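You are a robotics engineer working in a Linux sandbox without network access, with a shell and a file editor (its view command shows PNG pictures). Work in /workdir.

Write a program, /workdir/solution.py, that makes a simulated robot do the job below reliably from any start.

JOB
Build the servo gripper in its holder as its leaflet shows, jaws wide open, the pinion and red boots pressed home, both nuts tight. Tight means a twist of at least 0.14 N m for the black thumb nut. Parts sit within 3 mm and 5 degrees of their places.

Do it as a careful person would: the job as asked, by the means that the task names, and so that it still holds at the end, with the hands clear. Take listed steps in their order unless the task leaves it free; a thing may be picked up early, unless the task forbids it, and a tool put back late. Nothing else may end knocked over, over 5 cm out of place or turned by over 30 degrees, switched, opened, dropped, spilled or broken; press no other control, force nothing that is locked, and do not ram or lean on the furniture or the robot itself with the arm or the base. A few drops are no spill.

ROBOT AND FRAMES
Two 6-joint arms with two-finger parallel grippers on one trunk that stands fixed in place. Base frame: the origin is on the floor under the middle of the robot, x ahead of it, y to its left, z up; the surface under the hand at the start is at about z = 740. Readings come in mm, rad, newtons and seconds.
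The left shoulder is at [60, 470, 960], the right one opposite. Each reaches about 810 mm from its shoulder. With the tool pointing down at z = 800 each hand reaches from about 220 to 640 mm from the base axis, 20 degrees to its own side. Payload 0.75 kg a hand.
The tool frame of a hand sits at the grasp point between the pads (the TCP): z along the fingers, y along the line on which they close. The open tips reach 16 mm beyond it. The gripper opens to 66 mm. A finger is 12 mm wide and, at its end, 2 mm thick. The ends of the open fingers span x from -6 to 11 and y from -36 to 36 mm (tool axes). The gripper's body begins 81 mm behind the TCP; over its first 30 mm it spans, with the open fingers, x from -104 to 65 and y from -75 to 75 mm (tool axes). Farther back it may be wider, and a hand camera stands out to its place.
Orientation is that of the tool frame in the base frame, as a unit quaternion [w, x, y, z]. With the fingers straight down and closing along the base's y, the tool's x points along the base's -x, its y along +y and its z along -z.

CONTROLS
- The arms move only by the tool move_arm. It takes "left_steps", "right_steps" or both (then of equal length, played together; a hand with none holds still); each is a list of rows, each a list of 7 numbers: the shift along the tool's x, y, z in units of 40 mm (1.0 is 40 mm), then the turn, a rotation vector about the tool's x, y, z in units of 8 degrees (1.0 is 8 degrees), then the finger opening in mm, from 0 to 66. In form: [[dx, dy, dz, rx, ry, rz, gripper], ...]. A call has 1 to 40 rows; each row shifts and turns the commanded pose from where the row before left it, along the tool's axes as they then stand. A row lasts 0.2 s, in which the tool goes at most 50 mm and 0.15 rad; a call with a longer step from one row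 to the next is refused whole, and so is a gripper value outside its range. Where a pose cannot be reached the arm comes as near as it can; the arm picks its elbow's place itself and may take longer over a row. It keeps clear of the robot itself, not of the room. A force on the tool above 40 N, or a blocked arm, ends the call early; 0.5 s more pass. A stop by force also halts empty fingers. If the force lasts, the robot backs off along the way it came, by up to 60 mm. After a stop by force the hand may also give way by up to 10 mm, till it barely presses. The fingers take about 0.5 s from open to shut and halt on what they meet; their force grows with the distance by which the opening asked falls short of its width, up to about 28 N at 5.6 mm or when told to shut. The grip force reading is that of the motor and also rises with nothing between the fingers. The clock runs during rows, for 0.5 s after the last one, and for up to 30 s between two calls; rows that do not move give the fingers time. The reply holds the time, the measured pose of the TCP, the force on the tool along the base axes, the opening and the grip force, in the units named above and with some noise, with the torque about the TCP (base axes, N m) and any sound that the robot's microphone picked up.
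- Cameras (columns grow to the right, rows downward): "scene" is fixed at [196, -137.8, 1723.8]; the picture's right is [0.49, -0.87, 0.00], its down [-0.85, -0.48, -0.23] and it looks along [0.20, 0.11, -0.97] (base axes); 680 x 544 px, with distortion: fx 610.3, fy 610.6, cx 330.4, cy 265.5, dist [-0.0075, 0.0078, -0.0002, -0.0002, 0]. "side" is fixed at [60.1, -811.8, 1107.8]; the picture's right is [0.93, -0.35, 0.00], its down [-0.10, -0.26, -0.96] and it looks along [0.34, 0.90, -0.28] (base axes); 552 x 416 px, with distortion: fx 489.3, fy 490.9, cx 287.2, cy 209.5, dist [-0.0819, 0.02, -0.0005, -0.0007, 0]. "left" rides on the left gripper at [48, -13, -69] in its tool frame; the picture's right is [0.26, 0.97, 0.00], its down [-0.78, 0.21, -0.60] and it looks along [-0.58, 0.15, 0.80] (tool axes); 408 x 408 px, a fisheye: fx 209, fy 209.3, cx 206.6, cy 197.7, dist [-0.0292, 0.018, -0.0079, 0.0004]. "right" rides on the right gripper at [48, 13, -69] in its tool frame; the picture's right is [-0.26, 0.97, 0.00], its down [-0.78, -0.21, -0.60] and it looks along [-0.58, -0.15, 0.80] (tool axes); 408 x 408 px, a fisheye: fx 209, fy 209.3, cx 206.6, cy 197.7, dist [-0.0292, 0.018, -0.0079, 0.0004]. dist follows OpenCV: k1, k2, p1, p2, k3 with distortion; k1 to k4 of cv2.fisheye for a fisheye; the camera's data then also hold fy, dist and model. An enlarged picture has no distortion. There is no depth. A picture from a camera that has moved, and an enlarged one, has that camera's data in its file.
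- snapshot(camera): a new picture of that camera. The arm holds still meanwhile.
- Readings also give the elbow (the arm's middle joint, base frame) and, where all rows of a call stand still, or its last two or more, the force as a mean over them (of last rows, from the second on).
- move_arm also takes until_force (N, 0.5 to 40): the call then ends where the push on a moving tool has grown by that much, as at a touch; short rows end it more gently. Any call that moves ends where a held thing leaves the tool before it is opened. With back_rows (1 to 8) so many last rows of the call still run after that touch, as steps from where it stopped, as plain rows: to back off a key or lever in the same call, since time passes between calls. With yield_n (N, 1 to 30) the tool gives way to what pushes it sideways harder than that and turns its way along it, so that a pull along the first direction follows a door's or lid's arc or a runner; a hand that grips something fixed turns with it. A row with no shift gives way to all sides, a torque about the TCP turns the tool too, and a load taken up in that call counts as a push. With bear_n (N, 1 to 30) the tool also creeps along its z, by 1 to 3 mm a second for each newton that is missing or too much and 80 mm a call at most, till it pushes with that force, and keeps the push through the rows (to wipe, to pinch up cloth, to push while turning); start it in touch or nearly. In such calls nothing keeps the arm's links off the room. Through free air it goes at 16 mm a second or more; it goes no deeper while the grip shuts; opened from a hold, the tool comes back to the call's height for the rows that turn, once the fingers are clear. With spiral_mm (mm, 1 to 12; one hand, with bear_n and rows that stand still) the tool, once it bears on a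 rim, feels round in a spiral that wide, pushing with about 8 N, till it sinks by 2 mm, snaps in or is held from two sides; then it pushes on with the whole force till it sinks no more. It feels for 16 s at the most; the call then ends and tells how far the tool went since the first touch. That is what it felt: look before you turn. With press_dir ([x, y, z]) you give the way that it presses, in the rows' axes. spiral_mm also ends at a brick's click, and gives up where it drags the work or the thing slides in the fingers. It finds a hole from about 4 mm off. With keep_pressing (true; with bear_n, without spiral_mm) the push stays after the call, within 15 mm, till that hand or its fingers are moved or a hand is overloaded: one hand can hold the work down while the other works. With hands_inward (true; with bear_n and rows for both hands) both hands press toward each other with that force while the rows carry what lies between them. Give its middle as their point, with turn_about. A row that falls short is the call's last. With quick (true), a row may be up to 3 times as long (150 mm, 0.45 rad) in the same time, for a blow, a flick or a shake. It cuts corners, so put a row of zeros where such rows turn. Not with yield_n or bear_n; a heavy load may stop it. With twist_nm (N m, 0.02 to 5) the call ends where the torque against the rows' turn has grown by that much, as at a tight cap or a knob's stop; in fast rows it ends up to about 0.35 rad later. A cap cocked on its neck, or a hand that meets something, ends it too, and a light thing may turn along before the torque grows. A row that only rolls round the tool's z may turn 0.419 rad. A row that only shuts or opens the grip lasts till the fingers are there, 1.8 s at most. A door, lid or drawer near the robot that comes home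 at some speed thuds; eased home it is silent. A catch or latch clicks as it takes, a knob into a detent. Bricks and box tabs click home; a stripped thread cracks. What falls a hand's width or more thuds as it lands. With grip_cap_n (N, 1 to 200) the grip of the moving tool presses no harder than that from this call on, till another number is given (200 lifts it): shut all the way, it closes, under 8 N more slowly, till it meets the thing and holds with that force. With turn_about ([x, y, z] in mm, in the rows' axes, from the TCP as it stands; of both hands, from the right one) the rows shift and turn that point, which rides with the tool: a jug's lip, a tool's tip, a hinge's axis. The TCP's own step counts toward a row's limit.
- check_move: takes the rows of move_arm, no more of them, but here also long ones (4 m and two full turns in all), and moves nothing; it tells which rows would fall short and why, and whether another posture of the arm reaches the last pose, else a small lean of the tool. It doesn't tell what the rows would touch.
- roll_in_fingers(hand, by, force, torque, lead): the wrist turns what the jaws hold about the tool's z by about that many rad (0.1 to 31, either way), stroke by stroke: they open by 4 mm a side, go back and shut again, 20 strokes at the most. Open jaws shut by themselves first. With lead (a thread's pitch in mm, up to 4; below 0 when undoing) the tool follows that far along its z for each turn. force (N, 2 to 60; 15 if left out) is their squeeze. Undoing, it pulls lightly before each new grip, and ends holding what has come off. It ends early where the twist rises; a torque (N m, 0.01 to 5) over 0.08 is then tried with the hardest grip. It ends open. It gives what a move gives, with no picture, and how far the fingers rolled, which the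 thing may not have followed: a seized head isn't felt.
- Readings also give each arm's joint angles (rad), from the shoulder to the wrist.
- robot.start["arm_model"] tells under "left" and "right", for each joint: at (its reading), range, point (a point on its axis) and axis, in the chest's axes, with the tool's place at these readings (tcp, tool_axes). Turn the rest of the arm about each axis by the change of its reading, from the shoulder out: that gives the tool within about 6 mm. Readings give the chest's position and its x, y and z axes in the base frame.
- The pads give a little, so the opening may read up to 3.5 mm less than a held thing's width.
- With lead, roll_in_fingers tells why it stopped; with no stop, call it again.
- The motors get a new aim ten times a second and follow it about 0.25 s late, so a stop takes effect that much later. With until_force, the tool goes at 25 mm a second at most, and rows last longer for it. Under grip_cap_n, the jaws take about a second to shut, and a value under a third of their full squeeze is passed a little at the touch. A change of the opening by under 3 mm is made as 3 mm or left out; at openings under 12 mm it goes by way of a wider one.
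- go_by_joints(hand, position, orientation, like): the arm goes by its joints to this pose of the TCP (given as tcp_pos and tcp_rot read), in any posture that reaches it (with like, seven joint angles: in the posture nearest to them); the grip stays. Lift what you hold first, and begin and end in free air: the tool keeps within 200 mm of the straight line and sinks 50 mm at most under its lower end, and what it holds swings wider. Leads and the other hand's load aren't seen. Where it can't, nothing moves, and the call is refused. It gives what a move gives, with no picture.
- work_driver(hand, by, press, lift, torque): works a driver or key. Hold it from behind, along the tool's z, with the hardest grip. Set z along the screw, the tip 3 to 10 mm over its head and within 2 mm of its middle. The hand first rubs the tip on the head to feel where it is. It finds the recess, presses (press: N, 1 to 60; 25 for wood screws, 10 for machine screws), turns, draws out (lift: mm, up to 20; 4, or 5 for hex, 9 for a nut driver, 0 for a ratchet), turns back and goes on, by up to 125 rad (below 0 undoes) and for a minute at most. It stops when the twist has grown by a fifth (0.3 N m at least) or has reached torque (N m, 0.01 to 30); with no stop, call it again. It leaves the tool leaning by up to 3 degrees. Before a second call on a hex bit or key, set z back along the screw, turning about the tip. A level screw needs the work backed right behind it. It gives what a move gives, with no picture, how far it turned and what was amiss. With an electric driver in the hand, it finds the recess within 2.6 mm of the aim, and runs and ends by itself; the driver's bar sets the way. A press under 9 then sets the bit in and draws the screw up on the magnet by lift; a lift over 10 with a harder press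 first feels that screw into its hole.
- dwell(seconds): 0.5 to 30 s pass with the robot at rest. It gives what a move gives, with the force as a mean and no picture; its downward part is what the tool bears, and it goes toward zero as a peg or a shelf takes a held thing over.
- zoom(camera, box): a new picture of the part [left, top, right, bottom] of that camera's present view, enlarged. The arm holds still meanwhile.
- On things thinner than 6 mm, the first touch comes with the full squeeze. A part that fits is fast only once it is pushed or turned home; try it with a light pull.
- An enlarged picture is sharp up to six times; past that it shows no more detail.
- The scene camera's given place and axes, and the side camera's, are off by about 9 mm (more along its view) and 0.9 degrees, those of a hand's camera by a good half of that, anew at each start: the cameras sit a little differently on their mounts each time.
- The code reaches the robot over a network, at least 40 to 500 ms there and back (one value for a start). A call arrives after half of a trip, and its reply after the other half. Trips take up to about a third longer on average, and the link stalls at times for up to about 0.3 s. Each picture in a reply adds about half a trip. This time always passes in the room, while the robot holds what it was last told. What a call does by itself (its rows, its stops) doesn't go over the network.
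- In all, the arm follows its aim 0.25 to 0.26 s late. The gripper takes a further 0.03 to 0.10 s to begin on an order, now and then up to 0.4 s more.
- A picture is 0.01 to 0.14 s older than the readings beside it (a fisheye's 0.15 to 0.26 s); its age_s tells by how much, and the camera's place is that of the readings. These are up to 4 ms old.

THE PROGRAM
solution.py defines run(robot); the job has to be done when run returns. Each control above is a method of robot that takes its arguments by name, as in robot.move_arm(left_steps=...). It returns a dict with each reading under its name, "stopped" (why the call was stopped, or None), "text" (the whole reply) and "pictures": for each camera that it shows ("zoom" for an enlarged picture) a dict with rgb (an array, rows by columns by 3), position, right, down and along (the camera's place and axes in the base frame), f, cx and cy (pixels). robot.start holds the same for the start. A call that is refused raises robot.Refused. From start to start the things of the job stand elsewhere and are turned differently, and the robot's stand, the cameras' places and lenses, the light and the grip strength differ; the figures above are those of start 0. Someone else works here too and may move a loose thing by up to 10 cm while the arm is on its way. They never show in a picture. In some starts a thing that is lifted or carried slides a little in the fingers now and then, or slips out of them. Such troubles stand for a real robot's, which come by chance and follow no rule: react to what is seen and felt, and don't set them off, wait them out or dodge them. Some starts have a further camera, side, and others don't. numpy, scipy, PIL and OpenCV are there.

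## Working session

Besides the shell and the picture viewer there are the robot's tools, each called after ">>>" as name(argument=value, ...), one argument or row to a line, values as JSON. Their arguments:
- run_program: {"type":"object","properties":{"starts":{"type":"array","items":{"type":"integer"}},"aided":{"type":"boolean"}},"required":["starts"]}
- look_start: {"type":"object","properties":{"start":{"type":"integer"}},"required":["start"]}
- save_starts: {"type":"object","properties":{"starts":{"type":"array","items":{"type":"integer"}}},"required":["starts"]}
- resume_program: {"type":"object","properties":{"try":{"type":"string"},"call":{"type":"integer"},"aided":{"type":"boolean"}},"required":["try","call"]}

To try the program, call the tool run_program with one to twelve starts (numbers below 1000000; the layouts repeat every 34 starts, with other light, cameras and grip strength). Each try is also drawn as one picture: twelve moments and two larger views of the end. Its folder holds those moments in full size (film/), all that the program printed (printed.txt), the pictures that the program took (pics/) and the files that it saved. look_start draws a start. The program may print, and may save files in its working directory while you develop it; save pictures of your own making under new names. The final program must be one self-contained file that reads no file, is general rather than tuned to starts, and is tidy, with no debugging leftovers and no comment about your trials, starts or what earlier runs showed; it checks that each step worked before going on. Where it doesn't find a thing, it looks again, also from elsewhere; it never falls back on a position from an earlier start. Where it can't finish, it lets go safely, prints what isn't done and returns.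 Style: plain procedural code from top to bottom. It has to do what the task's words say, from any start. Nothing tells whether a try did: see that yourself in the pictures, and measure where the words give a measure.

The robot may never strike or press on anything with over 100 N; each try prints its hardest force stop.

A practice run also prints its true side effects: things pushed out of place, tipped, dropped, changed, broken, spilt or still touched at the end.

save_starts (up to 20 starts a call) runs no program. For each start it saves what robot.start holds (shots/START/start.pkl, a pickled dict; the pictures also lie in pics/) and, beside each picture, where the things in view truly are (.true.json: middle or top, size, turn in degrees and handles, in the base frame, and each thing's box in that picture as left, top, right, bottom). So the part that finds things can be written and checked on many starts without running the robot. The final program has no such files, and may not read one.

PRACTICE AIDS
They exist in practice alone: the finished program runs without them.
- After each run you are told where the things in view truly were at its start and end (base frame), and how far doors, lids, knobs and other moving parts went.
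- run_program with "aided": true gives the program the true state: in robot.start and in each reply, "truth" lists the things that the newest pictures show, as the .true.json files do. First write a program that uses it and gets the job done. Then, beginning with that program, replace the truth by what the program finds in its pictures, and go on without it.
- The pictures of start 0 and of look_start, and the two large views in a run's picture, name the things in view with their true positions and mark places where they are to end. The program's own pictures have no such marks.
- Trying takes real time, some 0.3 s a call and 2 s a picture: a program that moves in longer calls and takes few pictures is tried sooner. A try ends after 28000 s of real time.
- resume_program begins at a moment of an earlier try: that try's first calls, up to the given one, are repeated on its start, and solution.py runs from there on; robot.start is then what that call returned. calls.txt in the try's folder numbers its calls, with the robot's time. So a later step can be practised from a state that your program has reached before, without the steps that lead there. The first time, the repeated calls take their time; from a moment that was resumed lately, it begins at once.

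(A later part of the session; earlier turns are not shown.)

```bash
cd /workdir; cat src/j_handling.py; cat devlib.py
```

```text
# ---------------------------------------------------------------------------
# Taking parts and setting them down
# ---------------------------------------------------------------------------

LOOK_HEIGHT = 45.0

# The shifts and turns of the tool frame in which a part can slide between the pads.
ALONG_PADS = np.array([1, 0, 1, 0, 1, 0])

# The hardest squeeze for each kind, in newtons. A rubber boot has to stay open for its post.
SQUEEZE = {kind: 200 for kind in HOLDS} | {"boot": 9}


def held_shape(arm):
    """The shape of the held part. A rubber boot is as narrow as the fingers squash it."""
    if arm["holds"]["kind"] != "boot":
        return SHAPES[arm["holds"]["kind"]]
    across = arm["in hand"][1, :3]
    return squashed(SHAPES["boot"], np.trunc(across / 0.9) if max(abs(across)) > 0.9 else across, arm["opening"] + 0.3)


def look_in_hand(work, arm, mm, degrees):
    """Find how the part sits in the fingers, searching farther if it has slid. Tells whether it was found."""
    kind, shape, before = arm["holds"]["kind"], held_shape(arm), arm["in hand"]
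    tool, best = inverse(true_mount(work, arm)), {"found": 0.0}
    pivot = tool @ shift(TIP)
    about_up = (true_tool(work, arm)[2, :3] if arm["grasp"]["use"] == "askew" else np.zeros(3)) * 15 * DEG
    for mm, degrees, turns in ((mm, degrees, 1), (7, 9, 5)):
        view = take_view(work, arm["hand"], apply(true_tool(work, arm) @ before, shape["corners"]), 3 + 2 * mm)
        starts = [np.eye(4)] + [turn(axis * k) for axis in (np.array([0, degrees * DEG, 0]), about_up)
                                for k in range(-turns, turns + 1) if k and axis.any()]
        screens = hand_screens(work, view, load=False)
        screens += placed(inverse(true_camera(work, view)) @ holder_pose(work), built_bodies(work))
        fit = locate(view, [(shape, tool @ before)], pivot,
                     spread([mm, 0.8, mm], [1.0 + 8 * about_up.any(), 2 * degrees, 1.0 + 8 * about_up.any()]), screens,
                     [about(pivot, start) for start in starts], 2.5 * mm, 2 + turns,
                     colour_weigher(work, view, arm["holds"]))
        note("in hand", "found %.2f n %d" % (fit["found"], fit["count"]), six(from_six(fit["six"])))  #D
        sketch(view, "in hand", [(shape, fit["motion"] @ tool @ before)], screens)  #D
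        if fit["count"] > 20 and fit["found"] > best["found"] + 0.04:
            best = fit
        if best["found"] > max(1.3 * EDGES_NEEDED[kind], 0.8 * arm["best found"]):
            break
    if best["found"] < max(EDGES_NEEDED[kind], 0.55 * arm["best found"]):
        return False
    arm["in hand"], arm["best found"] = about(shift(TIP), from_six(best["six"])) @ before, best["found"]
    return True


def grasp_pose(work, arm, part, grasp):
    """Where the tool has to be for the grasp and how far it may open; or None, if the grasp does not work there."""
    bodies = obstacles(work, but=part)
    choices = [(*best_hold(work, arm, part["kind"], part["pose"], grasp, bodies, gap - less, lenient=True), gap, more)
               for gap, more in ((APPROACH_GAP, 0), (TIGHT_GAP, TIGHT_COST)) for less in (0, 1)]
    cost, part["pose"], gap, _ = min(choices, key=lambda choice: choice[0] + choice[3])
    return None if cost > 29 else (part["pose"] @ grasp["pose"], min(grasp["width"] + 2 * gap, WIDE_OPEN))


def grip(work, arm, kind):
    """Shut the fingers on a part. Gives their opening."""
    set_grip(work, arm, 0, 2, grip_cap_n=SQUEEZE[kind])
    for _ in range(3 if SQUEEZE[kind] < 28 else 0):
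        before = arm["opening"]
        if before - set_grip(work, arm, 0, 2) < 0.6:
            break
    return arm["opening"]


def hover_over(work, arm, part, grasp):
    """Bring the hand over a loose part and look where it lies now. Gives the grasp's pose and opening, or None."""
    approach = grasp_pose(work, arm, part, grasp)
    for _ in range(3):
        if approach is None:
            break
        travel(work, arm, lifted(approach[0], LOOK_HEIGHT), WIDE_OPEN)
        off = look_at_part(work, arm["hand"], part, 5, 8)
        if off is not None and off > 2:
            off = look_at_part(work, arm["hand"], part, 1.5, 3)
        if off is None:
            lose(part)
            break
        approach = grasp_pose(work, arm, part, grasp)
        if approach is not None and np.linalg.norm(miss(work, arm, approach[0])[1]) < 35 * DEG:
            return approach
    return None


def squared_up(in_hand):
    """A box that is gripped askew turns till its nearest face lies against a pad."""
    normal = max([*in_hand[:3, :3].T, *-in_hand[:3, :3].T], key=lambda normal: normal[1])
    return about(shift(TIP), turn(unit(np.cross(normal, [0, 1, 0])) * np.arccos(min(normal[1], 1)))) @ in_hand


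def pick_up(work, arm, part, grasp):
    """Take a loose part and lift it off the table. Tells whether it is seen in the fingers."""
    make_room(work, arm)
    approach = hover_over(work, arm, part, grasp)
    if approach is None:
        return False
    pose, opening = approach
    glide(work, arm, lifted(pose, 24), 6.0, opening)
    if settle(work, arm, pose, (14, 5, 0)):
        look_at_part(work, arm["hand"], part, 1.5, 3)
        width = grip(work, arm, part["kind"])
        note("gripped", width, grasp["width"], truth(part["kind"]))  #D
        if max(grasp["width"] * (1 if grasp["use"] == "build" else 0.6) - 5.5, 0.3) < width < grasp["width"] + 1.5:
            slip = to_six(inverse(true_tool(work, arm) @ shift(TIP)) @ part["pose"] @ grasp["pose"] @ shift(TIP))
            note("slip", six(from_six(slip)))  #D
            in_hand = about(shift(TIP), from_six(slip * ALONG_PADS)) @ inverse(grasp["pose"])
            has_turned = width < grasp["width"] - (9 if part["kind"] == "boot" else 4)
            arm.update({"holds": part, "width": width, "grasp": grasp, "best found": 0.0,
                        "in hand": squared_up(in_hand) if has_turned else in_hand})
            part["state"] = "held"
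            glide(work, arm, lifted(true_tool(work, arm), 25), 6.0)
            return look_in_hand(work, arm, 1.0, 1.5)
        set_grip(work, arm, opening)
    glide(work, arm, within_reach(arm, lifted(true_tool(work, arm), 30)), 8.0)
    lose(part)
    return False


def carrying_to(arm, pose):
    """Where the tool has to be for the held part to have this pose."""
    return pose @ inverse(arm["in hand"])


def hold_for(work, arm, pose):
    """The cost of having the held part at a pose, and the pose, turned as its symmetry allows and as the hand needs it.

    The hold counts as the planned one unless the part has slid in the fingers.
    """
    grasp = arm["grasp"]
    slid = to_six(inverse(grasp["pose"] @ shift(TIP)) @ inverse(arm["in hand"]) @ shift(TIP))
    if np.linalg.norm(slid[[3, 5]]) < 11 * DEG:
        slid = slid * ALONG_PADS
    if np.linalg.norm(slid[:3]) > 5.5 or np.linalg.norm(slid[3:]) > 5 * DEG:
        grasp = dict(grasp, pose=grasp["pose"] @ about(shift(TIP), from_six(slid)))
    return best_hold(work, arm, arm["holds"]["kind"], pose, grasp, obstacles(work), RELEASE_GAP - 1, lenient=True)


def let_go(work, arm, width):
    """Open the fingers a little and draw them off upward."""
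    ease_off(work, arm)
    start = true_tool(work, arm)
    set_grip(work, arm, min(width + 2 * RELEASE_GAP + 2, WIDE_OPEN), grip_cap_n=200)
    note("opened", miss(work, arm, start)[0].round(1), arm["force"].round())  #D
    arm.update(holds=None, bound=False)
    nudge(work, arm, lifted(start, 8))
    glide(work, arm, within_reach(arm, lifted(start, 40)), 8.0)


def any_spot(work, arm):
    """The best pose on the free mat for the part as it is held."""
    part = arm["holds"]
    as_taken = shift(-part["pose"][:3, 3]) @ part["pose"]
    choices = [(hold_for(work, arm, spot)[0] + 8 * (rest is as_taken), spot) for place in free_places(work, part)[:6]
               for rest in [*RESTS[part["kind"]], as_taken] for spot in lying_at(work, part["kind"], place, [rest], 30)]
    return min(choices, key=lambda choice: choice[0], default=(0, part["pose"]))[1]


def lower_onto(work, arm, spot, seen):
    """Lower the held part onto a spot of the table. Tells whether it got there or met something on the way."""
    pose = carrying_to(arm, spot)
    lowest = apply(pose, np.vstack([HAND_CORNERS, finger_points(arm["width"])]))[:, 2].min()
    pose = lifted(pose, max(0.0, table_height(work) + 1 - lowest))
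    if seen:
        sink(work, arm, pose, (14, 4))
    arm["bound"] = True
    sink(work, arm, pose, (-2.5,) if seen else np.arange(25.5, -3, -4))
    return arm["force"][2] > 7 or miss(work, arm, pose)[0][2] > -5


def set_down(work, arm, spot=None):
    """Stand the held part on the table; by touch alone, if it is not seen in the fingers.

    A boot that was held askew is looked for anew, since it is easily taken for one that lies a quarter turn off.
    """
    part = arm["holds"]
    for tries_left in (3, 2, 1, 0):
        if spot is None or hold_for(work, arm, spot)[0] > 29:
            spot = any_spot(work, arm)
        spot = hold_for(work, arm, spot)[1]
        travel(work, arm, lifted(carrying_to(arm, spot), 30))
        seen = look_in_hand(work, arm, 2.5, 4)
        if tries_left > 1 and hold_for(work, arm, spot)[0] > 29:
            continue
        if lower_onto(work, arm, spot, seen) or not tries_left:
            break
        note("SET DOWN SHORT", six(spot))  #D
        work["shunned"].append(middle_of(part["kind"], spot)[:2])
        arm["bound"], spot = False, None
    let_go(work, arm, max(arm["width"], arm["grasp"]["width"] - 1))
    part.update(state="loose", pose=spot)
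    sure = seen and (part["kind"], arm["grasp"]["use"]) != ("boot", "askew")
    if not sure or look_at_part(work, arm["hand"], part, 3, 6) is None:
        lose(part)


def free_hands(work):
    """After a slip or a failed try: set down what the fingers still pinch, and go clear."""
    for arm in work["arms"].values():
        while arm["holds"]:
            part, arm["width"] = arm["holds"], 0.0
            try:
                ease_off(work, arm)
                arm["bound"] = False
                if set_grip(work, arm, 0, 3) > 1.0:
                    arm["width"] = arm["opening"]
                    glide(work, arm, within_reach(arm, lifted(true_tool(work, arm), 25)), 6.0)
                    set_down(work, arm)
                else:
                    arm["holds"] = None
                    lose(part)
            except Slipped:
                continue
        arm["bound"] = False
        rise(work, arm)
# development helpers, exec'd into the program's namespace
import pickle,os,json,sys,traceback,time as _time
DEV={'log':None,'t':0,'n':0,'calls':[],'truth':[],'sk':0,'sketch':True}
UNKNOWNS['side']=slice(55,55)
_known=known
def known(work,name,estimate=None): return np.zeros(6) if name=='side' else _known(work,name,estimate)
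np.set_printoptions(suppress=True,linewidth=200,precision=2)
NAMES={'gripper housing':'holder','guide plate':'plate','gripper cover':'cover','gripper servo':'servo','rack jaw':'rack','pinion':'pinion','black thumb nut':'nut','finger boot':'boot'}
def note(*a):
    import re
    s=re.sub(r'\[ ','[',re.sub(' +',' ',' '.join(str(x) for x in a)))
    print('%d %.0f %s'%(DEV['n'],DEV['t'],s),file=DEV['log'] or sys.stdout,flush=True)
def six(T):
    x=to_six(T); x[3:]/=DEG; return x.round(1)
def describe(g):
    T=g['pose']; return 'at %s z %s x %s'%(apply(T,TIP).round(),T[:3,2].round(2),T[:3,0].round(2))
def true_pose(n,ce,yaw):
    T=shift(ce[0],ce[1],740)@turn_z(yaw*DEG)
    if n=='rack': T=T@shift(25.5,-6.4,0)
    if n=='boot': T=T@shift(0,0,9.4)@turn_y(-np.pi/2)@shift(0,0,-12)
    return T
def draw(view,bodies,screens=(),scale=1,col=(255,255,0),im=None):
    if im is None: im=cv2.resize((255*(view['rgb'][...,::-1]/255)**.7).astype(np.uint8),None,fx=scale,fy=scale,interpolation=cv2.INTER_CUBIC)
    e=seen_edges(view,bodies,screens,most=1000) if bodies else []
    if len(e):
        px,n=edge_pixels(view,e)
        for u in px: cv2.circle(im,tuple(int(x) for x in np.round(((u+.5)*scale-.5)*16)),9,col,-1,cv2.LINE_AA,4)
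    return im
def sketch(view,tag,bodies=(),screens=()):
    if not DEV['sketch']: return
    os.makedirs('dbg',exist_ok=True); im=draw(view,bodies,screens,1.25); DEV['sk']+=1
    cv2.putText(im,'%d %s'%(DEV['n'],tag),(3,14),0,.5,(255,255,255),1); cv2.imwrite('dbg/%04d_%03d_%s.jpg'%(DEV['n'],DEV['sk']%1000,tag.replace(' ','_')),im)
def truth(kind):
    return [(t['centre'],t['yaw'],t['tilt'],t['foot_top_z']) for t in DEV['truth'] if NAMES.get(t['name'])==kind]
def peek(work,tag,point=None,size=45):
    """pictures for my own eyes"""
    p=apply(holder_pose(work),[0,0,65]) if point is None else point
    for cam in('side',):
        if cam in work['lenses']: sketch(take_view(work,cam,p+size*np.vstack([np.eye(3),-np.eye(3)]),0),'peek '+tag)
class Recorder:
    def __init__(s,robot): s.r=robot; s.start=robot.start; s.Refused=robot.Refused; DEV['truth']=robot.start.get('truth',[]); DEV['log']=open('log.txt','w'); DEV['calls'].append(('start',{},s.slim(robot.start)))
    def slim(s,r): return dict(r,pictures={k:{a:b for a,b in p.items() if a!='rgb'} for k,p in (r.get('pictures') or {}).items()})
    def __getattr__(s,name):
        def call(**kw):
            r=getattr(s.r,name)(**kw); DEV['n']+=1; DEV['t']=r.get('time',DEV['t']); DEV['truth']=r.get('truth',DEV['truth'])
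            DEV['calls'].append((name,kw,s.slim(r))); DEV['last']=r
            extra=[l for l in r['text'].split('\n') if not l.startswith(('stops so far','left_','right_','chest','time','left joints','right joints'))] if 'time' in r else []
            if extra: note('TEXT',' / '.join(extra)[:260])
            return r
        return call
def checkpoint(work,tag):
    note('CHECKPOINT',tag,'cpu %.0f'%_time.process_time()); work['time']=DEV['t']; pickle.dump({k:v for k,v in work.items() if k!='robot'},open('state_%d.pkl'%DEV['n'],'wb'))
def dev_run(robot,body):
    rec=Recorder(robot)
    try: body(rec)
    except Exception: note(traceback.format_exc()); raise
    finally: note('END cpu %.0f'%_time.process_time()); pickle.dump(DEV['calls'],open('rec.pkl','wb'))
def survey_truth(work,T):
    t=[t for t in T if t['name']=='gripper housing'][0]
    work['estimate'][:4]=[*t['centre'][:2],740,t['yaw']*DEG]; work['doubt'][:4,:4]=np.diag([16,16,4,.0005])
    seen=set()
    for t in T:
        k=NAMES.get(t['name']); key=(k,tuple(t['centre']))
        if k and k!='holder' and key not in seen: seen.add(key); work['parts'].append(dict(kind=k,state='loose',failed=[],pose=true_pose(k,t['centre'],t['yaw'])))
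    hx,hy=work['estimate'][:2]
    a=np.array([[hx+168,y,740] for y in(hy-260,hy+260)]+[[hx+256,y,z] for y in(hy-260,hy+260) for z in(740,1010)])
    work['fixtures']=[(make_shape([{'corners':a,'edges':segment(a[0],a[1])}]),np.eye(4))]

def check_survey(work,T):
    for p in work['parts']:
        if p['state']!='loose': continue
        if p['pose'] is None: note('SURVEY',p['kind'],'MISSING'); continue
        c=[true_pose(p['kind'],t['centre'],t['yaw']) for t in T if NAMES.get(t['name'])==p['kind']]
        if not c: continue
        m=centre_of(p['kind']); t=min(c,key=lambda t:np.linalg.norm(apply(t,m)-apply(p['pose'],m)))
        note('SURVEY',p['kind'],(apply(p['pose'],m)-apply(t,m)).round(1),round(wrap(yaw_of(p['pose']@inverse(t)),2*np.pi/(1 if p['kind']=='boot' else SYMMETRY[p['kind']]))/DEG,1))

def resumed(robot,folder,n):
    work=pickle.load(open('/workdir/runs/%s/state_%d.pkl'%(folder,n),'rb')); work['robot']=robot; DEV['n']=n; work.setdefault('heard','')
    for a in work['arms'].values(): take_readings(a,robot.start)
    return work
def begin(robot):
    """fresh start, or the checkpoint whose readings match"""
    import glob
    DEV['sketch']=True
    if robot.start['time']>0.5:
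        for f in sorted(glob.glob('/workdir/runs/*/state_*.pkl'),reverse=True):
            w=pickle.load(open(f,'rb'))
            if all(np.abs(np.delete(robot.start[h+'_joint angles'],2)-w['arms'][h]['joints']).max()<.05 for h in HANDS) and f.split('/')[-2].split('_')[1]==os.getcwd().split('_')[-1] and abs(w.get('time',robot.start['time'])-robot.start['time'])<3:
                note('RESUMED',f); return resumed(robot,f.split('/')[-2],int(f.split('_')[-1][:-4]))
        raise Exception('no checkpoint')
    work=start_work(robot)
    work['parts']=[dict(kind=k,state='loose',failed=[],pose=None) for k,_ in STEPS]
    T=list(robot.start['truth'])
    note('HOLDER',find_holder(work),known(work,'holder'),truth('holder'))
    T+=DEV['truth']
    for a in work['arms'].values(): calibrate(work,a)
    survey(work); check_survey(work,T+DEV['truth'])
    checkpoint(work,'surveyed')
    return work
```

```bash
cd /workdir; cat src/g_motion.py; cat src/a_geometry.py
```

```text
# ---------------------------------------------------------------------------
# Moving. A joint stands still until its command leads it by the friction band,
# so each command is sent that far ahead, in the direction that the joint goes.
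# ---------------------------------------------------------------------------

FRICTION_BAND = np.array([0.002, 0.0165, 0.006, 0.003, 0.004, 0.003])
RESTING_LEAD = FRICTION_BAND * [1, 0.7, 1, 1, 1, 1]
STIFFNESS = np.array([75, 245, 225, 60, 70, 10]) * 1000.0
LANDING_SCATTER = np.array([0.0008, 0.001, 0.004, 0.002, 0.0015, 0.002])
SAFE_REACH = 592.0
WIDE_OPEN = 66.0
ROW_UNITS = np.array([40, 40, 40, 8 * DEG, 8 * DEG, 8 * DEG])


class Slipped(Exception):
    """The part has left the fingers."""


def point_slopes(arm, joints, point):
    """The Jacobian for a point that rides with the tool."""
    slopes = jacobian(arm, joints)
    slopes[:3] += np.cross(slopes[3:].T, tool_pose(arm, joints)[:3, :3] @ point).T
    return slopes


def pressing_lead(arm, newtons, point=TIP):
    """How far each command has to lead its joint for the point to press straight down."""
    return -newtons * point_slopes(arm, arm["joints"], point)[2] / STIFFNESS


def send(work, arm, commands, openings, **options):
    """Play joint commands, one to a row. Gives why it stopped, or None.

    Rows are relative, so the arm's slack (how far its command leads it) is kept count of.
    Unless the hand is bound by what it touches, the slack lies within the friction band.
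    """
    before = arm["joints"]
    poses = [tool_pose(arm, joints) for joints in [before + arm["slack"], *commands]]
    rows = []
    for start, end, opening in zip(poses, poses[1:], np.broadcast_to(openings, len(commands))):
        step = to_six(inverse(start) @ end)
        count = int(max(np.linalg.norm(step[:3]) / 48, np.linalg.norm(step[3:]) / 0.14)) + 1
        stages = [between(start, end, share) for share in np.linspace(0, 1, count + 1)]
        rows += [[*map(float, to_six(inverse(a) @ b) / ROW_UNITS), float(np.clip(opening, 0, WIDE_OPEN))]
                 for a, b in zip(stages, stages[1:])]
    for first in range(0, len(rows), 40):
        reply = work["robot"].move_arm(**{arm["hand"] + "_steps": rows[first:first + 40]}, **options)
        for each in work["arms"].values():
            take_readings(each, reply)
        work["heard"] += reply.get("heard") or ""
        if reply["stopped"]:
            break
    arm["grip"], arm["slack"] = rows[-1][6], commands[-1] - arm["joints"]
    if reply["stopped"]:
        arm["slack"] = pressing_lead(arm, max(arm["force"][2], 0))
    if arm["force"][2] < 9 and not arm["bound"]:
        arm["slack"] = np.clip(arm["slack"], -FRICTION_BAND, FRICTION_BAND)
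    if arm["holds"] and arm["grip"] == 0:
        if arm["opening"] < arm["width"] / 2 or "left the tool" in (reply["stopped"] or ""):
            raise Slipped
    return reply["stopped"]


def leads_for(arm, path):
    """For each step of a path in joint angles, the lead that overcomes the friction."""
    lead, leads = np.clip(arm["slack"], -RESTING_LEAD, RESTING_LEAD), []
    for row in range(1, len(path)):
        ahead = path[min(row + 1, len(path) - 1)] - path[row - 1]
        lead = np.where(np.abs(ahead) > 0.0003, np.sign(ahead) * FRICTION_BAND, lead)
        leads.append(lead)
    return np.array(leads)


def follow(work, arm, path, opening=None):
    """Go through true joint angles, one to a row."""
    path = np.vstack([arm["joints"], np.array(path) - joint_errors(work, arm)])
    leads = leads_for(arm, path)
    stopped = send(work, arm, path[1:] + leads, arm["grip"] if opening is None else opening)
    if not stopped and arm["force"][2] < 6.5 and not arm["bound"]:
        went_far = np.abs(path[-1] - path[0]).max() > 0.25
        trust = np.clip(np.abs(arm["joints"] - path[0]) / 0.012, 0, 0.6) + 0.4 * went_far
        arm["slack"] += trust * (leads[-1] - arm["slack"])
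    return stopped


def paced(arm, joints_at, pace, least=1):
    """Joint angles along a way that runs from 0 to 1, at no more than pace mm a row, eased at both ends."""
    shares = np.linspace(0, 1, 25)
    joints = np.unwrap([joints_at(share) for share in shares], axis=0)
    poses = [tool_pose(arm, q) for q in joints]
    steps = np.array([to_six(inverse(a) @ b) for a, b in zip(poses, poses[1:])])
    effort = np.max([np.linalg.norm(steps[:, :3], axis=1) / pace,
                     np.linalg.norm(steps[:, 3:], axis=1) / min(0.115, pace / 150),
                     np.abs(np.diff(joints, axis=0)).max(axis=1) / 0.2], axis=0)
    effort = np.concatenate([[0], np.cumsum(effort + 1e-9)])
    speeds = np.ones(max(least, int(np.ceil(effort[-1] + (1 if effort[-1] > 3 else 0)))))
    speeds[[0, -1]] = 0.5 if effort[-1] > 3 else 1
    along = np.interp(np.cumsum(speeds) / speeds.sum() * effort[-1], effort, shares)
    return np.column_stack([np.interp(along, shares, column) for column in joints.T])


def within_reach(arm, pose, reach=SAFE_REACH):
    """The pose, drawn level toward the shoulder as far as the reach needs."""
    wrist = wrist_of(arm, pose)
    excess = np.hypot(*wrist[:2]) - np.sqrt(max(reach ** 2 - wrist[2] ** 2, 1))
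    return shift(-max(excess, 0) * unit(wrist * [1, 1, 0])) @ pose


def reachable_joints(arm, pose):
    return joints_for(arm, within_reach(arm, pose, UPPER_ARM + FOREARM - 3))


def straight(arm, start, end, pace):
    return paced(arm, lambda share: reachable_joints(arm, between(start, end, share)), pace)


def glide(work, arm, pose, pace, opening=None):
    """Straight to a true pose of the tool."""
    return follow(work, arm, straight(arm, true_tool(work, arm), pose, pace), opening)


def miss(work, arm, pose, point=None):
    """How far the point (by default between the fingertips) and the tool's turn are from the pose."""
    tool, point = true_tool(work, arm), TIP if point is None else point
    return apply(pose, point) - apply(tool, point), to_six(pose @ inverse(tool))[3:]


def sparing_step(arm, slopes, wanted):
    """The joint step for a small motion. A joint that moves lands a little off, so any that can be spared stays put."""
    choices = []
    for moving in itertools.product((0, 1), repeat=6):
        free = slopes * moving
        step = np.linalg.solve(free.T @ free + 900 * np.eye(6), free.T @ wanted)
        scatter = LANDING_SCATTER * np.where(step * arm["slack"] > 0, 1.0, 1.5) * np.linalg.norm(free, axis=0)
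        choices.append((np.sum((slopes @ step - wanted) ** 2) + np.sum(scatter ** 2), step))
    return min(choices, key=lambda choice: choice[0])[1]


def nudge(work, arm, pose, point=TIP, pace=5.0):
    """A short move."""
    joints, scale = true_joints(work, arm), 1 / np.array([0.4, 0.4, 1.0, 0.7 * DEG, 0.7 * DEG, 0.4 * DEG])
    offset, angle = miss(work, arm, pose, point)
    step = sparing_step(arm, point_slopes(arm, joints, point) * scale[:, None], np.concatenate([offset, angle]) * scale)
    if np.abs(step).max() > 0.06:
        return glide(work, arm, pose, pace)
    count = int(np.linalg.norm(offset) / pace) + 1
    return follow(work, arm, [joints + step * (row + 1) / count for row in range(count)])


def take_aim(work, arm, pose, point, mm, radius):
    """Hover where a stroke of the shoulder alone leads to the pose, true to so many mm within the radius."""
    scale = np.array([1 / mm, 1 / mm, 0, 0.25 / mm / DEG, 0.25 / mm / DEG, radius / mm])
    for attempt in range(12):
        joints = true_joints(work, arm)
        slopes, wanted = point_slopes(arm, joints, point), np.concatenate(miss(work, arm, pose, point))
        swing = slopes[:, 1] / slopes[2, 1]
        left_over = (wanted - swing * wanted[2]) * scale
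        note(" aim", (wanted - swing * wanted[2])[:2].round(2), (wanted[3:] / DEG).round(1), "h %.1f" % -wanted[2])  #D
        if np.linalg.norm(left_over) < 1.2 + 0.12 * attempt and 1 < -wanted[2] < 8:
            return
        step = sparing_step(arm, (slopes - np.outer(swing, slopes[2])) * scale[:, None], left_over)
        height = slopes[2] @ step - wanted[2]
        if not 2 < height < 7:
            step[1] = (4 - height) / slopes[2, 1]
        follow(work, arm, [joints + step])


def swing_by(work, arm, height, point):
    """Up or down by the shoulder alone, which keeps the tool on one arc."""
    joints, count = true_joints(work, arm), int(abs(height) / 3) + 1
    step = np.eye(6)[1] * height / point_slopes(arm, joints, point)[2, 1]
    return follow(work, arm, [joints + step * (row + 1) / count for row in range(count)])


def rub(work, arm, pose, point, radius, newtons=3.0):
    """Bear down lightly and circle in on the pose. The shoulder only presses; the other joints steer."""
    joints, steers = true_joints(work, arm), np.array([1, 0, 1, 1, 1, 1])
    scale = np.array([1, 1, 3, 30, 30, 10 + radius])
    slopes = point_slopes(arm, joints, point) * steers * scale[:, None]
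    offset, angle = miss(work, arm, pose, point)
    path = [arm["joints"]]
    for row in range(24):
        circling = 2.2 * (1 - row / 23) * np.array([np.cos(1.1 * row), np.sin(1.1 * row)])
        wanted = np.array([*(offset[:2] + circling), 0, 0, 0, angle[2]]) * scale
        path.append(arm["joints"] + np.linalg.solve(slopes.T @ slopes + 300 * np.eye(6), slopes.T @ wanted))
    leads = np.where(steers, leads_for(arm, np.array(path)), FRICTION_BAND) + pressing_lead(arm, newtons, point)
    return send(work, arm, path[1:] + leads, arm["grip"])


def sink(work, arm, pose, heights, point=TIP):
    """Down to heights over a pose, stage by stage, till something is in the way."""
    for height in heights:
        stopped = nudge(work, arm, lifted(pose, height), point)
        note("sink", height, miss(work, arm, lifted(pose, height), point)[0].round(1), arm["force"].round())  #D
        if stopped or arm["force"][2] > 9:
            break


def settle(work, arm, pose, heights):
    """Like sink, and on till the fingertips are at the pose. Tells whether they got there."""
    sink(work, arm, pose, heights)
    for _ in range(3):
        offset = miss(work, arm, pose)[0]
        if arm["force"][2] > 9 or np.abs(offset).max() < 1.6:
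            break
        nudge(work, arm, pose)
        note("settle", miss(work, arm, pose)[0].round(1), arm["force"].round())  #D
    return arm["force"][2] <= 9 and np.abs(miss(work, arm, pose)[0]).max() < 3


def set_grip(work, arm, opening, rows=1, **options):
    send(work, arm, [arm["joints"] + arm["slack"]] * rows, opening, **options)
    return arm["opening"]


def press_down(work, arm, newtons, point):
    """Press straight down where the hand is."""
    arm["bound"] = True
    lead = pressing_lead(arm, newtons, point)
    start, end = arm["joints"] + arm["slack"], arm["joints"] + lead + np.sign(lead) * FRICTION_BAND * [0, 1, 0, 0, 0, 0]
    return send(work, arm, [(start + end) / 2, end, end], arm["grip"])


def ease_off(work, arm):
    """Take back whatever push the hand has, without moving it."""
    send(work, arm, [arm["joints"] + arm["slack"] * share for share in (0.5, 0)], arm["grip"])


def lowest_point(arm, pose):
    points = [HAND_CORNERS, finger_points(arm["opening"])]
    if arm["holds"]:
        points.append(apply(arm["in hand"], SHAPES[arm["holds"]["kind"]]["corners"]))
    return (np.vstack(points) @ pose[2, :3]).min() + pose[2, 3]


def travel_height(work):
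    tops = [apply(pose, shape["corners"])[:, 2].max() for shape, pose in built_bodies(work)]
    return table_height(work) + max(tops) + 18


def at_travel_height(work, arm, pose):
    return within_reach(arm, lifted(pose, max(0.0, travel_height(work) - lowest_point(arm, pose))))


def rise(work, arm):
    """Straight up till hand and load clear everything on the table."""
    for _ in range(3):
        start = true_tool(work, arm)
        if lowest_point(arm, start) > travel_height(work) - 7:
            break
        glide(work, arm, at_travel_height(work, arm, start), 18.0)


def travel(work, arm, pose, opening=None):
    """Up, over by the joints, and down to the pose."""
    rise(work, arm)
    first, last = at_travel_height(work, arm, true_tool(work, arm)), at_travel_height(work, arm, pose)
    begin, end = reachable_joints(arm, first), reachable_joints(arm, last)
    loosen(work, arm, end)
    begin[5] += 2 * np.pi * np.round((true_joints(work, arm)[5] - begin[5]) / (2 * np.pi))

    def over(share):
        joints = begin + share * (end - begin)
        raised_joints = reachable_joints(arm, at_travel_height(work, arm, tool_pose(arm, joints)))
        return joints + wrap(raised_joints - joints)

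    legs = [paced(arm, over, 38.0)]
    if np.linalg.norm(last[:3, 3] - pose[:3, 3]) > 1:
        legs.append(straight(arm, last, pose, 18.0))
    stopped = follow(work, arm, np.vstack([*legs, legs[-1][-1]]), opening)
    if stopped or np.linalg.norm(miss(work, arm, pose)[0]) > 12:  #D
        note("TRAVEL SHORT", stopped, miss(work, arm, pose))  #D
    return stopped


def tool_along(heading, lean, flipped=False):
    """The tool pointing down, leaning toward the heading; flipped, its camera is on the upper side."""
    return turn_z(heading) @ turn_y(np.pi - lean) @ turn_z(np.pi * flipped)


def park(work, arm):
    """Out of the way of the other arm and of the scene camera."""
    place = arm["shoulder"] + [235, 0, 70]
    pose = shift(place) @ tool_along(0, 0)
    if np.linalg.norm(true_tool(work, arm)[:3, 3] - place) > 40:
        travel(work, arm, pose, None if arm["holds"] else WIDE_OPEN)


def make_room(work, arm=None):
    """Park every arm but the given one."""
    for other in work["arms"].values():
        if other is not arm:
            park(work, other)


import itertools

import cv2
import numpy as np
from scipy.spatial import ConvexHull

# ---------------------------------------------------------------------------
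# Poses: 4 x 4 matrices, millimetres and radians
# ---------------------------------------------------------------------------

DEG = np.pi / 180
UP = np.array([0.0, 0.0, 1.0])


def unit(v):
    return np.asarray(v, float) / (np.linalg.norm(v, axis=-1, keepdims=True) + 1e-12)


def shift(x, y=None, z=None):
    pose = np.eye(4)
    pose[:3, 3] = x if y is None else (x, y, z)
    return pose


def turn(vector):
    pose = np.eye(4)
    pose[:3, :3] = cv2.Rodrigues(np.asarray(vector, float))[0]
    return pose


def turn_x(angle):
    return turn([angle, 0, 0])


def turn_y(angle):
    return turn([0, angle, 0])


def turn_z(angle):
    return turn([0, 0, angle])


def inverse(pose):
    result = np.eye(4)
    result[:3, :3] = pose[:3, :3].T
    result[:3, 3] = -pose[:3, :3].T @ pose[:3, 3]
    return result


def apply(pose, points):
    return np.asarray(points, float) @ pose[:3, :3].T + pose[:3, 3]


def from_six(six):
    """Pose from a shift and a rotation vector."""
    return shift(six[:3]) @ turn(six[3:])


def to_six(pose):
    rot = pose[:3, :3]
    axis = np.array([rot[2, 1] - rot[1, 2], rot[0, 2] - rot[2, 0], rot[1, 0] - rot[0, 1]]) / 2
    sine, cosine = np.linalg.norm(axis), (np.trace(rot) - 1) / 2
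    if cosine < -0.99:
        vector = cv2.Rodrigues(np.ascontiguousarray(rot))[0].ravel()
    else:
        vector = axis * (np.arctan2(sine, cosine) / sine if sine > 1e-9 else 1.0)
    return np.concatenate([pose[:3, 3], vector])


def yaw_of(pose):
    return np.arctan2(pose[1, 0] - pose[0, 1], pose[0, 0] + pose[1, 1])


def wrap(angle, period=2 * np.pi):
    return (angle + period / 2) % period - period / 2


def spread(mm, degrees):
    """The covariance of a pose, from one or three standard deviations of each kind."""
    return np.diag(np.concatenate([np.ones(3) * mm, np.ones(3) * degrees * DEG]) ** 2)


def between(start, end, share):
    """The pose that share of the way along the straight line and the shortest turn."""
    pose = start @ turn(to_six(inverse(start) @ end)[3:] * share)
    pose[:3, 3] = start[:3, 3] + share * (end[:3, 3] - start[:3, 3])
    return pose


def lifted(pose, height):
    return shift(0, 0, height) @ pose


def about(pivot, motion):
    """A motion that is given along the pivot's axes."""
    return pivot @ motion @ inverse(pivot)
```

```bash
cd /workdir; cat src/b_shapes.py; grep -nE "STEP|FAILED|SLIPPED|END|Error|plan|later" runs/037_start112/log.txt | cut -c1-220 | tail -50; ls runs/037_start112 | head -40
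```

```text
# ---------------------------------------------------------------------------
# Shapes: convex solids (what they hide and hit) and their edges (what is seen)
# ---------------------------------------------------------------------------

EDGE_STEP = 1.5


def hull_planes(corners):
    """Faces [nx, ny, nz, d] of the convex hull; inside is n.p + d < 0."""
    planes = ConvexHull(corners).equations
    return planes[np.unique(planes.round(4), axis=0, return_index=True)[1]]


def segment(a, b):
    """Samples [point, direction] along a straight edge."""
    a, b = np.asarray(a, float), np.asarray(b, float)
    count = max(1, int(round(np.linalg.norm(b - a) / EDGE_STEP)))
    points = a + (np.arange(count)[:, None] + 0.5) / count * (b - a)
    return np.hstack([points, np.tile(unit(b - a), (count, 1))])


def outline(polygon, z):
    return np.vstack([segment([*a, z], [*b, z]) for a, b in zip(polygon, np.roll(polygon, -1, 0))])


def circle(x, y, radius, z):
    count = max(12, int(2 * np.pi * radius / EDGE_STEP))
    a = np.arange(count) * 2 * np.pi / count
    return np.column_stack([x + radius * np.cos(a), y + radius * np.sin(a), 0 * a + z,
                            -np.sin(a), np.cos(a), 0 * a])


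def rectangle(x0, x1, y0, y1):
    return np.array([[x0, y0], [x1, y0], [x1, y1], [x0, y1]], float)


def raised(polygon, z0, z1):
    return np.array([[x, y, z] for z in (z0, z1) for x, y in polygon])


def block(x0, x1, y0, y1, z0, z1):
    polygon = rectangle(x0, x1, y0, y1)
    edges = [outline(polygon, z0), outline(polygon, z1)]
    edges += [segment([x, y, z0], [x, y, z1]) for x, y in polygon]
    return {"corners": raised(polygon, z0, z1), "edges": np.vstack(edges)}


def loft(near, far):
    """The solid between two polygons in space; the far one's sides are no edges."""
    edges = [segment(a, b) for a, b in [*zip(near, far), *zip(near, np.roll(near, -1, 0))]]
    return {"corners": np.vstack([near, far]).astype(float), "edges": np.vstack(edges)}


def rounded_slab(half_x, half_y, radius, z0, z1):
    polygon = []
    for quarter, (sx, sy) in enumerate([(1, 1), (-1, 1), (-1, -1), (1, -1)]):
        for a in (quarter + np.linspace(0, 1, 4)) * np.pi / 2:
            polygon.append([sx * (half_x - radius) + radius * np.cos(a),
                            sy * (half_y - radius) + radius * np.sin(a)])
    polygon = np.array(polygon)
    return {"corners": raised(polygon, z0, z1),
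            "edges": np.vstack([outline(polygon, z0), outline(polygon, z1)])}


def cylinder(x, y, radius, z0, z1, rims=(0, 1)):
    a = np.arange(16) * np.pi / 8
    polygon = np.column_stack([x + radius * np.cos(a), y + radius * np.sin(a)])
    edges = [np.zeros((0, 6))] + [circle(x, y, radius, (z0, z1)[rim]) for rim in rims]
    return {"corners": raised(polygon, z0, z1), "edges": np.vstack(edges),
            "round": (x, y, radius, z0, z1)}


def depth_outside(solids, points):
    """How far each point lies outside the nearest solid (below zero: inside)."""
    planes, starts = solids
    distance = points @ planes[:, :3].T + planes[:, 3]
    return np.maximum.reduceat(distance, starts, axis=1).min(axis=1)


def join_solids(plane_sets):
    starts = np.cumsum([0] + [len(planes) for planes in plane_sets[:-1]])
    return np.vstack(plane_sets), starts


def make_shape(pieces, marks=(), hidden=()):
    """Union of pieces. Marks are further edges; hidden pieces have no edges."""
    solids = join_solids([hull_planes(piece["corners"]) for piece in [*pieces, *hidden]])
    edges = np.vstack([piece["edges"] for piece in pieces])
    first = unit(np.cross(edges[:, 3:], [0.31, 0.17, 0.93]))
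    second = np.cross(edges[:, 3:], first)
    filled = sum(depth_outside(solids, edges[:, :3] + 0.4 * (np.cos(a) * first + np.sin(a) * second)) < 0
                 for a in (np.arange(24) + 0.37) * np.pi / 12)
    edges = edges[(np.abs(filled - 12) > 2) & (filled < 22)]
    corners = np.vstack([piece["corners"] for piece in [*pieces, *hidden]])
    return {"solids": solids, "edges": np.vstack([edges, *marks]), "marks": np.vstack([edges[:0], *marks]),
            "corners": corners,
            "low": corners.min(axis=0), "high": corners.max(axis=0),
            "pieces": [piece["corners"] for piece in [*pieces, *hidden]],
            "rounds": [piece["round"] for piece in pieces if "round" in piece]}


def squashed(shape, across, width):
    """A convex shape that is pressed to a width along a direction."""
    middle, squash = (shape["low"] + shape["high"]) / 2, np.eye(4)
    squash[:3, :3] -= max(1 - width / np.ptp(shape["corners"] @ across), 0) * np.outer(across, across)
    squash = about(shift(middle), squash)
    corners, edges = apply(squash, shape["corners"]), shape["edges"]
    return dict(shape, solids=join_solids([hull_planes(corners)]), corners=corners, pieces=[corners],
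                edges=np.hstack([apply(squash, edges[:, :3]), unit(edges[:, 3:] @ squash[:3, :3])]))


59:61 118 later cover (109, -10) inf
60:61 118 plan cover part 1.4 seat 0.2 direct 103.2 best 7.4 left build at [0. 27. 6.] z [-0. -0.5 -0.87] x [-0. -0.87 0.5 ] (1, array([590. , 90. , 738.9, 0. , 0. , 30. ]))
83:89 166 later plate (-16, 134) 0.0
84:89 166 later cover (109, 45) 1.4
85:89 166 later nut (90, 148) 0.0
86:89 166 later nut (112, -87) 3.3
87:89 166 later boot (23, -96) 0.1
88:89 166 plan servo part 0.1 seat 2.3 direct inf best 6.6 right build at [0. 0. 28.] z [-0.34 0. -0.94] x [-0.94 0. 0.34] (1, array([365. , 0. , 737.2, 0. , -0. , 180. ]))
112:116 213 later plate (-16, 134) 0.0
113:116 213 later cover (109, 45) 1.4
114:116 213 later nut (90, 149) 0.0
115:116 213 later nut (111, -86) 1.0
116:116 213 later boot (23, -96) 0.0
117:116 213 plan servo part 0.0 seat 2.3 direct 2.3 best 2.3 left build at [0. 0. 32.] z [0. 0.34 -0.94] x [-0. 0.94 0.34] None
146:152 268 STEP servo [([486.0, 34.0, 769.0], -90.0, 0, [748.0, 790.0])] [([485.0, 45.0, 778.0], -90.0, 0, [744.0, 813.0])]
152:156 275 plan plate part 0.0 seat 0.9 direct 0.9 best 0.9 left build at [21. 0. 8.] z [-0.17 0. -0.98] x [-0.98 0. 0.17] None
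195:203 330 STEP plate [([486.0, 44.0, 792.0], -90.0, 0, [785.0, 798.0])] [([485.0, 45.0, 778.0], -90.0, 0, [744.0, 813.0])]
199:206 336 plan pinion part 0.0 seat 0.1 direct 0.1 best 0.1 left build at [0. 0. 17.] z [0.26 0. -0.97] x [0.97 0. 0.26] None
210:216 357 PICK FAILED pinion [([283.0, 96.0, 752.0], 136.0, 0, [740.0, 765.0])]
213:220 363 plan pinion part 0.0 seat 0.1 direct 0.1 best 0.1 left build at [0. 0. 17.] z [0.26 0. -0.97] x [0.97 0. 0.26] None
252:267 424 BUILD FAILED pinion loose [([490.0, 41.0, 803.0], -179.0, 6, [788.0, 817.0])]
260:275 441 plan pinion part 0.0 seat 0.1 direct 0.3 best 0.3 left build at [0. 0. 18.] z [0.34 0. -0.94] x [-0.94 0. -0.34] None
301:322 492 STEP pinion [([486.0, 44.0, 798.0], 150.0, 0, [785.0, 810.0])] [([485.0, 44.0, 778.0], -90.0, 0, [744.0, 813.0])]
305:325 498 later cover (109, 46) 1.5
306:325 498 later nut (89, 149) 0.0
307:325 498 later nut (111, -86) 1.0
308:325 498 later boot (23, -95) 0.0
309:325 498 plan rack part 0.0 seat 0.5 direct 0.5 best 0.5 left build at [0. 0. 26.] z [0.42 0. -0.91] x [0.91 0. 0.42] None
310:325 498 plan rack part 0.0 seat 0.5 direct 0.9 best 0.9 left build at [0. 0. 26.] z [0. 0.5 -0.87] x [-0. -0.87 -0.5 ] None
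348:368 565 STEP rack [([492.0, 29.0, 814.0], -90.0, 0, [789.0, 839.0]), ([309.0, -38.0, 765.0], 118.0, 0, [740.0, 790.0])] []
352:370 565 later cover (108, 46) 1.4
353:370 565 later nut (89, 149) 0.0
354:370 565 later nut (111, -85) 1.0
355:370 565 later boot (22, -95) 0.0
356:370 565 plan rack part 0.0 seat 0.1 direct 0.1 best 0.1 left build at [0. 0. 25.] z [-0.17 0. -0.98] x [0.98 0. -0.17] None
420:444 674 STEP rack [([491.0, 31.0, 814.0], -90.0, 0, [789.0, 839.0]), ([478.0, 61.0, 814.0], 90.0, 0, [789.0, 839.0])] []
424:446 674 plan cover part 1.7 seat 1.2 direct 3.2 best 3.2 left build at [0. 27. 5.] z [-0. -0.42 -0.91] x [-0. -0.91 0.42] None
427:448 684 PICK FAILED cover [([602.0, 46.0, 744.0], -150.0, 0, [740.0, 748.0])]
435:457 707 plan cover part inf seat 1.2 direct inf best inf left build at [0. 0. 7.] z [-0. -0.94 -0.34] x [-0. -0.34 0.94] None
440:461 717 plan cover part inf seat 1.2 direct inf best inf left build at [0. 0. 7.] z [-0. -0.94 -0.34] x [-0. -0.34 0.94] None
445:464 717 plan cover part inf seat 1.2 direct inf best inf left build at [0. 0. 7.] z [-0. -0.94 -0.34] x [-0. -0.34 0.94] None
450:467 717 plan cover part inf seat 1.2 direct inf best inf left build at [0. 0. 7.] z [-0. -0.94 -0.34] x [-0. -0.34 0.94] None
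455:470 717 plan cover part inf seat 1.2 direct inf best inf left build at [0. 0. 7.] z [-0. -0.94 -0.34] x [-0. -0.34 0.94] None
460:473 717 plan cover part inf seat 1.2 direct inf best inf left build at [0. 0. 7.] z [-0. -0.94 -0.34] x [-0. -0.34 0.94] None
465:476 717 plan cover part inf seat 1.2 direct inf best inf left build at [0. 0. 7.] z [-0. -0.94 -0.34] x [-0. -0.34 0.94] None
470:479 717 plan cover part inf seat 1.2 direct inf best inf left build at [0. 0. 7.] z [-0. -0.94 -0.34] x [-0. -0.34 0.94] None
475:482 717 plan cover part inf seat 1.2 direct inf best inf left build at [0. 0. 7.] z [-0. -0.94 -0.34] x [-0. -0.34 0.94] None
480:485 717 plan cover part inf seat 1.2 direct inf best inf left build at [0. 0. 7.] z [-0. -0.94 -0.34] x [-0. -0.34 0.94] None
485:488 717 plan cover part inf seat 1.2 direct inf best inf left build at [0. 0. 7.] z [-0. -0.94 -0.34] x [-0. -0.34 0.94] None
486:488 717 END cpu 140
calls.txt
dbg
film
film.png
log.txt
pics
printed.txt
rec.pkl
solution.py
state_152.pkl
state_203.pkl
state_322.pkl
state_368.pkl
state_444.pkl
```

```bash
cd /workdir; ls runs/037_start112/dbg | tail -30; ls runs/037_start112/film; cat src/c_models.py; sed -n 424,436p runs/037_start112/log.txt | cut -c1-220
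```

```text
0479_186_examine_cover_2.13.jpg
0481_187_refine.jpg
0482_188_examine_cover_2.13.jpg
0484_189_refine.jpg
0485_190_examine_cover_2.13.jpg
0487_191_refine.jpg
0488_192_examine_cover_2.12.jpg
cross_275.pkl
cross_457.pkl
map_116.png
map_156.png
map_206.png
map_220.png
map_275.png
map_325.png
map_370.png
map_446.png
map_457.png
map_461.png
map_464.png
map_467.png
map_470.png
map_473.png
map_476.png
map_479.png
map_482.png
map_485.png
map_488.png
map_61.png
map_89.png
00_0s.png
01_30s.png
02_72s.png
03_95s.png
04_127s.png
05_161s.png
06_237s.png
07_300s.png
08_376s.png
09_471s.png
10_660s.png
11_753s.png
# ---------------------------------------------------------------------------
# The kit and the gripper. A part's frame has z up as it is built in, from its underside.
# ---------------------------------------------------------------------------

SIDES = (-1, 1)
STUD_Y = 33.0
TOOTH = 2 * np.pi / 24


def mirrored(side, near, far):
    return sorted([side * near, side * far])


def housing_shape():
    """The origin is on the table under the servo's shaft."""
    pieces = [block(-42, -10.6, -42, 42, 4, 32.7), block(30.6, 42, -42, 42, 4, 32.7)]
    for side in SIDES:
        pieces += [block(-42, 42, *mirrored(side, 10.6, 42), 4, 32.7),
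                   block(-42, 42, *mirrored(side, 27, 42), 32.7, 45),
                   cylinder(0, side * STUD_Y, 3, 45, 72.5, rims=())]
    marks = [circle(0, side * STUD_Y, 2.7, 72.7) for side in SIDES]
    marks.append(outline(rectangle(-10.6, 30.6, -10.6, 10.6), 32.7))
    return make_shape(pieces, marks, hidden=[block(-12, 32, -12, 12, 4, 7)])


def holder_shape():
    """The tray that the housing stands in, with a millimetre of play."""
    pieces = []
    for side in SIDES:
        pieces += [block(-48, 48, *mirrored(side, 43.3, 48), 0, 18),
                   block(*mirrored(side, 43.3, 48), -48, 48, 0, 18),
                   block(*mirrored(side, 48, 57.5), -47.7, 47.7, 0, 3)]
    return make_shape(pieces, [circle(side * 53.5, y, 3.7, 3.3) for side in SIDES for y in (-35.8, 35.8)])


def servo_shape():
    pieces = [block(-19.75, 19.75, -9.85, 9.85, 0.3, 34.9), block(-26.7, 26.7, -8.9, 8.9, 25.1, 27.4),
              cylinder(-9.9, 0, 3, 35.9, 41.8, rims=())]
    holes = [circle(a * 24.1, b * 4.95, 1.8, 27.4) for a in SIDES for b in SIDES]
    return make_shape(pieces, holes + [circle(-9.9, 0, 3, 41.8)] * 3)


def plate_shape():
    pieces, marks = [rounded_slab(50, 42, 5, 0, 4)], [circle(0, 0, 7.4, 4)]
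    for side in SIDES:
        pieces += [block(-50, 50, *mirrored(side, 20.4, 24.6), 4, 12),
                   block(*mirrored(side, 46.5, 50), -20.4, 20.4, 4, 10),
                   cylinder(0, side * STUD_Y, 8, 4, 12)]
        pieces += [block(*mirrored(end, 15, 46.5), *mirrored(side, 8.8, 11.2), 4, 5.5) for end in SIDES]
        marks.append(circle(0, side * STUD_Y, 3.3, 12))
    return make_shape(pieces, marks)


def pinion_shape():
    marks = [circle(0, 0, 5.2, 25.1)]
    for tooth in range(24):
        flanks = [[11.0, -1.0, 12.15], [13.15, -0.35, 12.15], [13.15, 0.35, 12.15], [11.0, 1.0, 12.15]]
        a, b, c, d = apply(turn_z(tooth * TOOTH), flanks)
        marks += [segment(a, b), segment(c, d)]
    pieces = [cylinder(0, 0, 6.12, 12.15, 24.2), cylinder(0, 0, 12.85, 4.3, 12.05, rims=())]
    return make_shape(pieces, marks, hidden=[cylinder(0, 0, 6, 0, 4.3)])


def rack_shape():
    """The origin is under the post's middle; the bar runs along -x with its teeth toward -y."""
    pieces = [block(-6, 6, -8, 8, 0, 48.8), block(-56, 6, 12, 20, 0, 7.6), block(-6, 6, 8, 12, 2.5, 7.6)]
    return make_shape(pieces, [outline(rectangle(-4.8, 4.8, -6.8, 6.8), 50)])


def cover_shape():
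    holes = [circle(0, 0, 6.5, 8)] + [circle(0, side * STUD_Y, 3.3, 8) for side in SIDES]
    return make_shape([rounded_slab(18, 42, 8, 0, 8)], holes)


def nut_shape():
    pieces = [cylinder(0, 0, 10.7, 7, 14.9, rims=(1,)), cylinder(0, 0, 6.75, 0, 7, rims=(0,))]
    return make_shape(pieces, [circle(0, 0, 9.6, 16), circle(0, 0, 3.4, 0)])


def boot_shape():
    x, y = 9.25, 11.25
    mouth, seam = outline(rectangle(1.7 - x, x - 1.7, 1.7 - y, y - 1.7), 0), outline(rectangle(-x, x, -y, y), 20.8)
    return make_shape([block(-x, x, -y, y, 0, 23.7)], [mouth, seam])


def finger_shape(side):
    """One finger of the shut gripper, in the tool frame."""
    mirror = np.array([1, side, 1])
    tip = np.array([[-0.9, 0, 16], [9.3, 0, 16], [9.3, 0.1, 16], [-0.9, 0.1, 16]])
    middle = np.array([[-14.4, 3.7, -22], [16.3, 3.7, -22], [16.3, 19.4, -22], [-14.4, 19.4, -22]])
    root = [(16.3, -22), (25, -31), (28, -38), (27, -44), (21, -50), (21, -81), (-22, -81), (-22, -45), (-14.4, -22)]
    root = np.array([[min(x, most), y, z] for x, z in root for y, most in ((4.5, 19), (15, 28), (24, 28))])
    return make_shape([loft(tip * mirror, middle * mirror)], hidden=[{"corners": root * mirror}])


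SHAPES = {"holder": holder_shape(), "housing": housing_shape(), "servo": servo_shape(), "plate": plate_shape(),
          "pinion": pinion_shape(), "rack": rack_shape(), "cover": cover_shape(), "nut": nut_shape(),
          "boot": boot_shape()}
FINGERS = {side: finger_shape(side) for side in SIDES}


def surface_points(corners, gap):
    """Points on a convex solid, its corners and edges first, so that each spot on it has one within the gap."""
    weights = np.array([(a, b, 30 - a - b) for a in range(31) for b in range(31 - a)]) / 30
    triangles, points = corners[ConvexHull(corners).simplices], list(corners)
    for shares in (weights[weights.min(axis=1) == 0], weights):
        surface = (shares @ triangles).reshape(-1, 3)
        gaps = np.linalg.norm(surface[:, None] - points, axis=2).min(axis=1)
        while gaps.max() > gap:
            points.append(surface[np.argmax(gaps)])
            gaps = np.minimum(gaps, np.linalg.norm(surface - points[-1], axis=1))
    return np.array(points)


def hand_points():
    """The gripper's bar, its two camera housings and the wrist."""
    solids = [block(-25, 25, -76, 76, -110, -80), block(38, 65, -25, 25, -86, -57),
              block(-104, -62, -23, 23, -125, -87), block(-45, 32, -32, 32, -235, -110)]
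    return np.vstack([surface_points(solid["corners"], gap) for solid, gap in zip(solids, (7, 7, 10, 18))])


TIP = np.array([4.2, 0.0, 15.0])
HAND_POINTS = hand_points()
HAND_CORNERS = HAND_POINTS[ConvexHull(HAND_POINTS).vertices]
FINGER_POINTS = np.vstack([surface_points(piece, gap) for piece, gap in zip(FINGERS[1]["pieces"], (3, 6))])


def finger_points(opening):
    return np.vstack([(FINGER_POINTS + [0, opening / 2, 0]) * [1, side, 1] for side in SIDES])


def finger_bodies(tool, opening):
    return [(FINGERS[side], tool @ shift(0, side * opening / 2, 0)) for side in SIDES]


446 674 plan cover part 1.7 seat 1.2 direct 3.2 best 3.2 left build at [0. 27. 5.] z [-0. -0.42 -0.91] x [-0. -0.91 0.42] None
447 684 TRAVEL SHORT None (array([1.93, -3.87, 14.49]), array([-0.01, -0.02, -0. ]))
448 684 refine left found 0.40 n 134 surprise 79.9 [8.3 -39.9 7.8 -0.5 -0.5 0.2]
448 684 PICK FAILED cover [([602.0, 46.0, 744.0], -150.0, 0, [740.0, 748.0])]
452 692 refine scene found 0.64 n 518 surprise 0.3 [-0.2 -0.1 0.1 -0. -0. 0. ]
452 692 candidates cover [('0.89', array([599., 45.])), ('0.39', array([583., 76.])), ('0.37', array([617., 14.])), ('0.28', array([567., 57.]))]
453 692 examine cover True [('2.13', array([596.9, 46.1, 738.1, 0. , -0.2, 30.4])), ('2.11', array([597. , 46.1, 737.7, 0. , -0.4, 30.4])), ('1.81', array([597. , 46.1, 745.8, -47.1, 173.4, 0.1]))]
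454 703 TRAVEL SHORT None (array([3.42, -2.75, 15.46]), array([-0.02, -0.02, 0.01]))
457 707 cross cover 2 [('4.38', array([596.7, 45.9, 737.4, -0.3, -0. , 30.2])), ('4.36', array([596.7, 45.9, 737.3, -0.3, -0. , 30.2])), ('3.39', array([596.6, 46.1, 745.7, 46.9, -173.6, 0.4]))] [([602.0, 46.0, 744.0], -
457 707 quarters cover ['3.53', '0.88', '3.42', '0.89']
457 707 fixtures 648.0 [array([212., -45.])]
457 707 plan cover part inf seat 1.2 direct inf best inf left build at [0. 0. 7.] z [-0. -0.94 -0.34] x [-0. -0.34 0.94] None
460 717 refine scene found 0.64 n 519 surprise 0.2 [-0.1 -0.1 0.1 -0. 0. 0. ]
```

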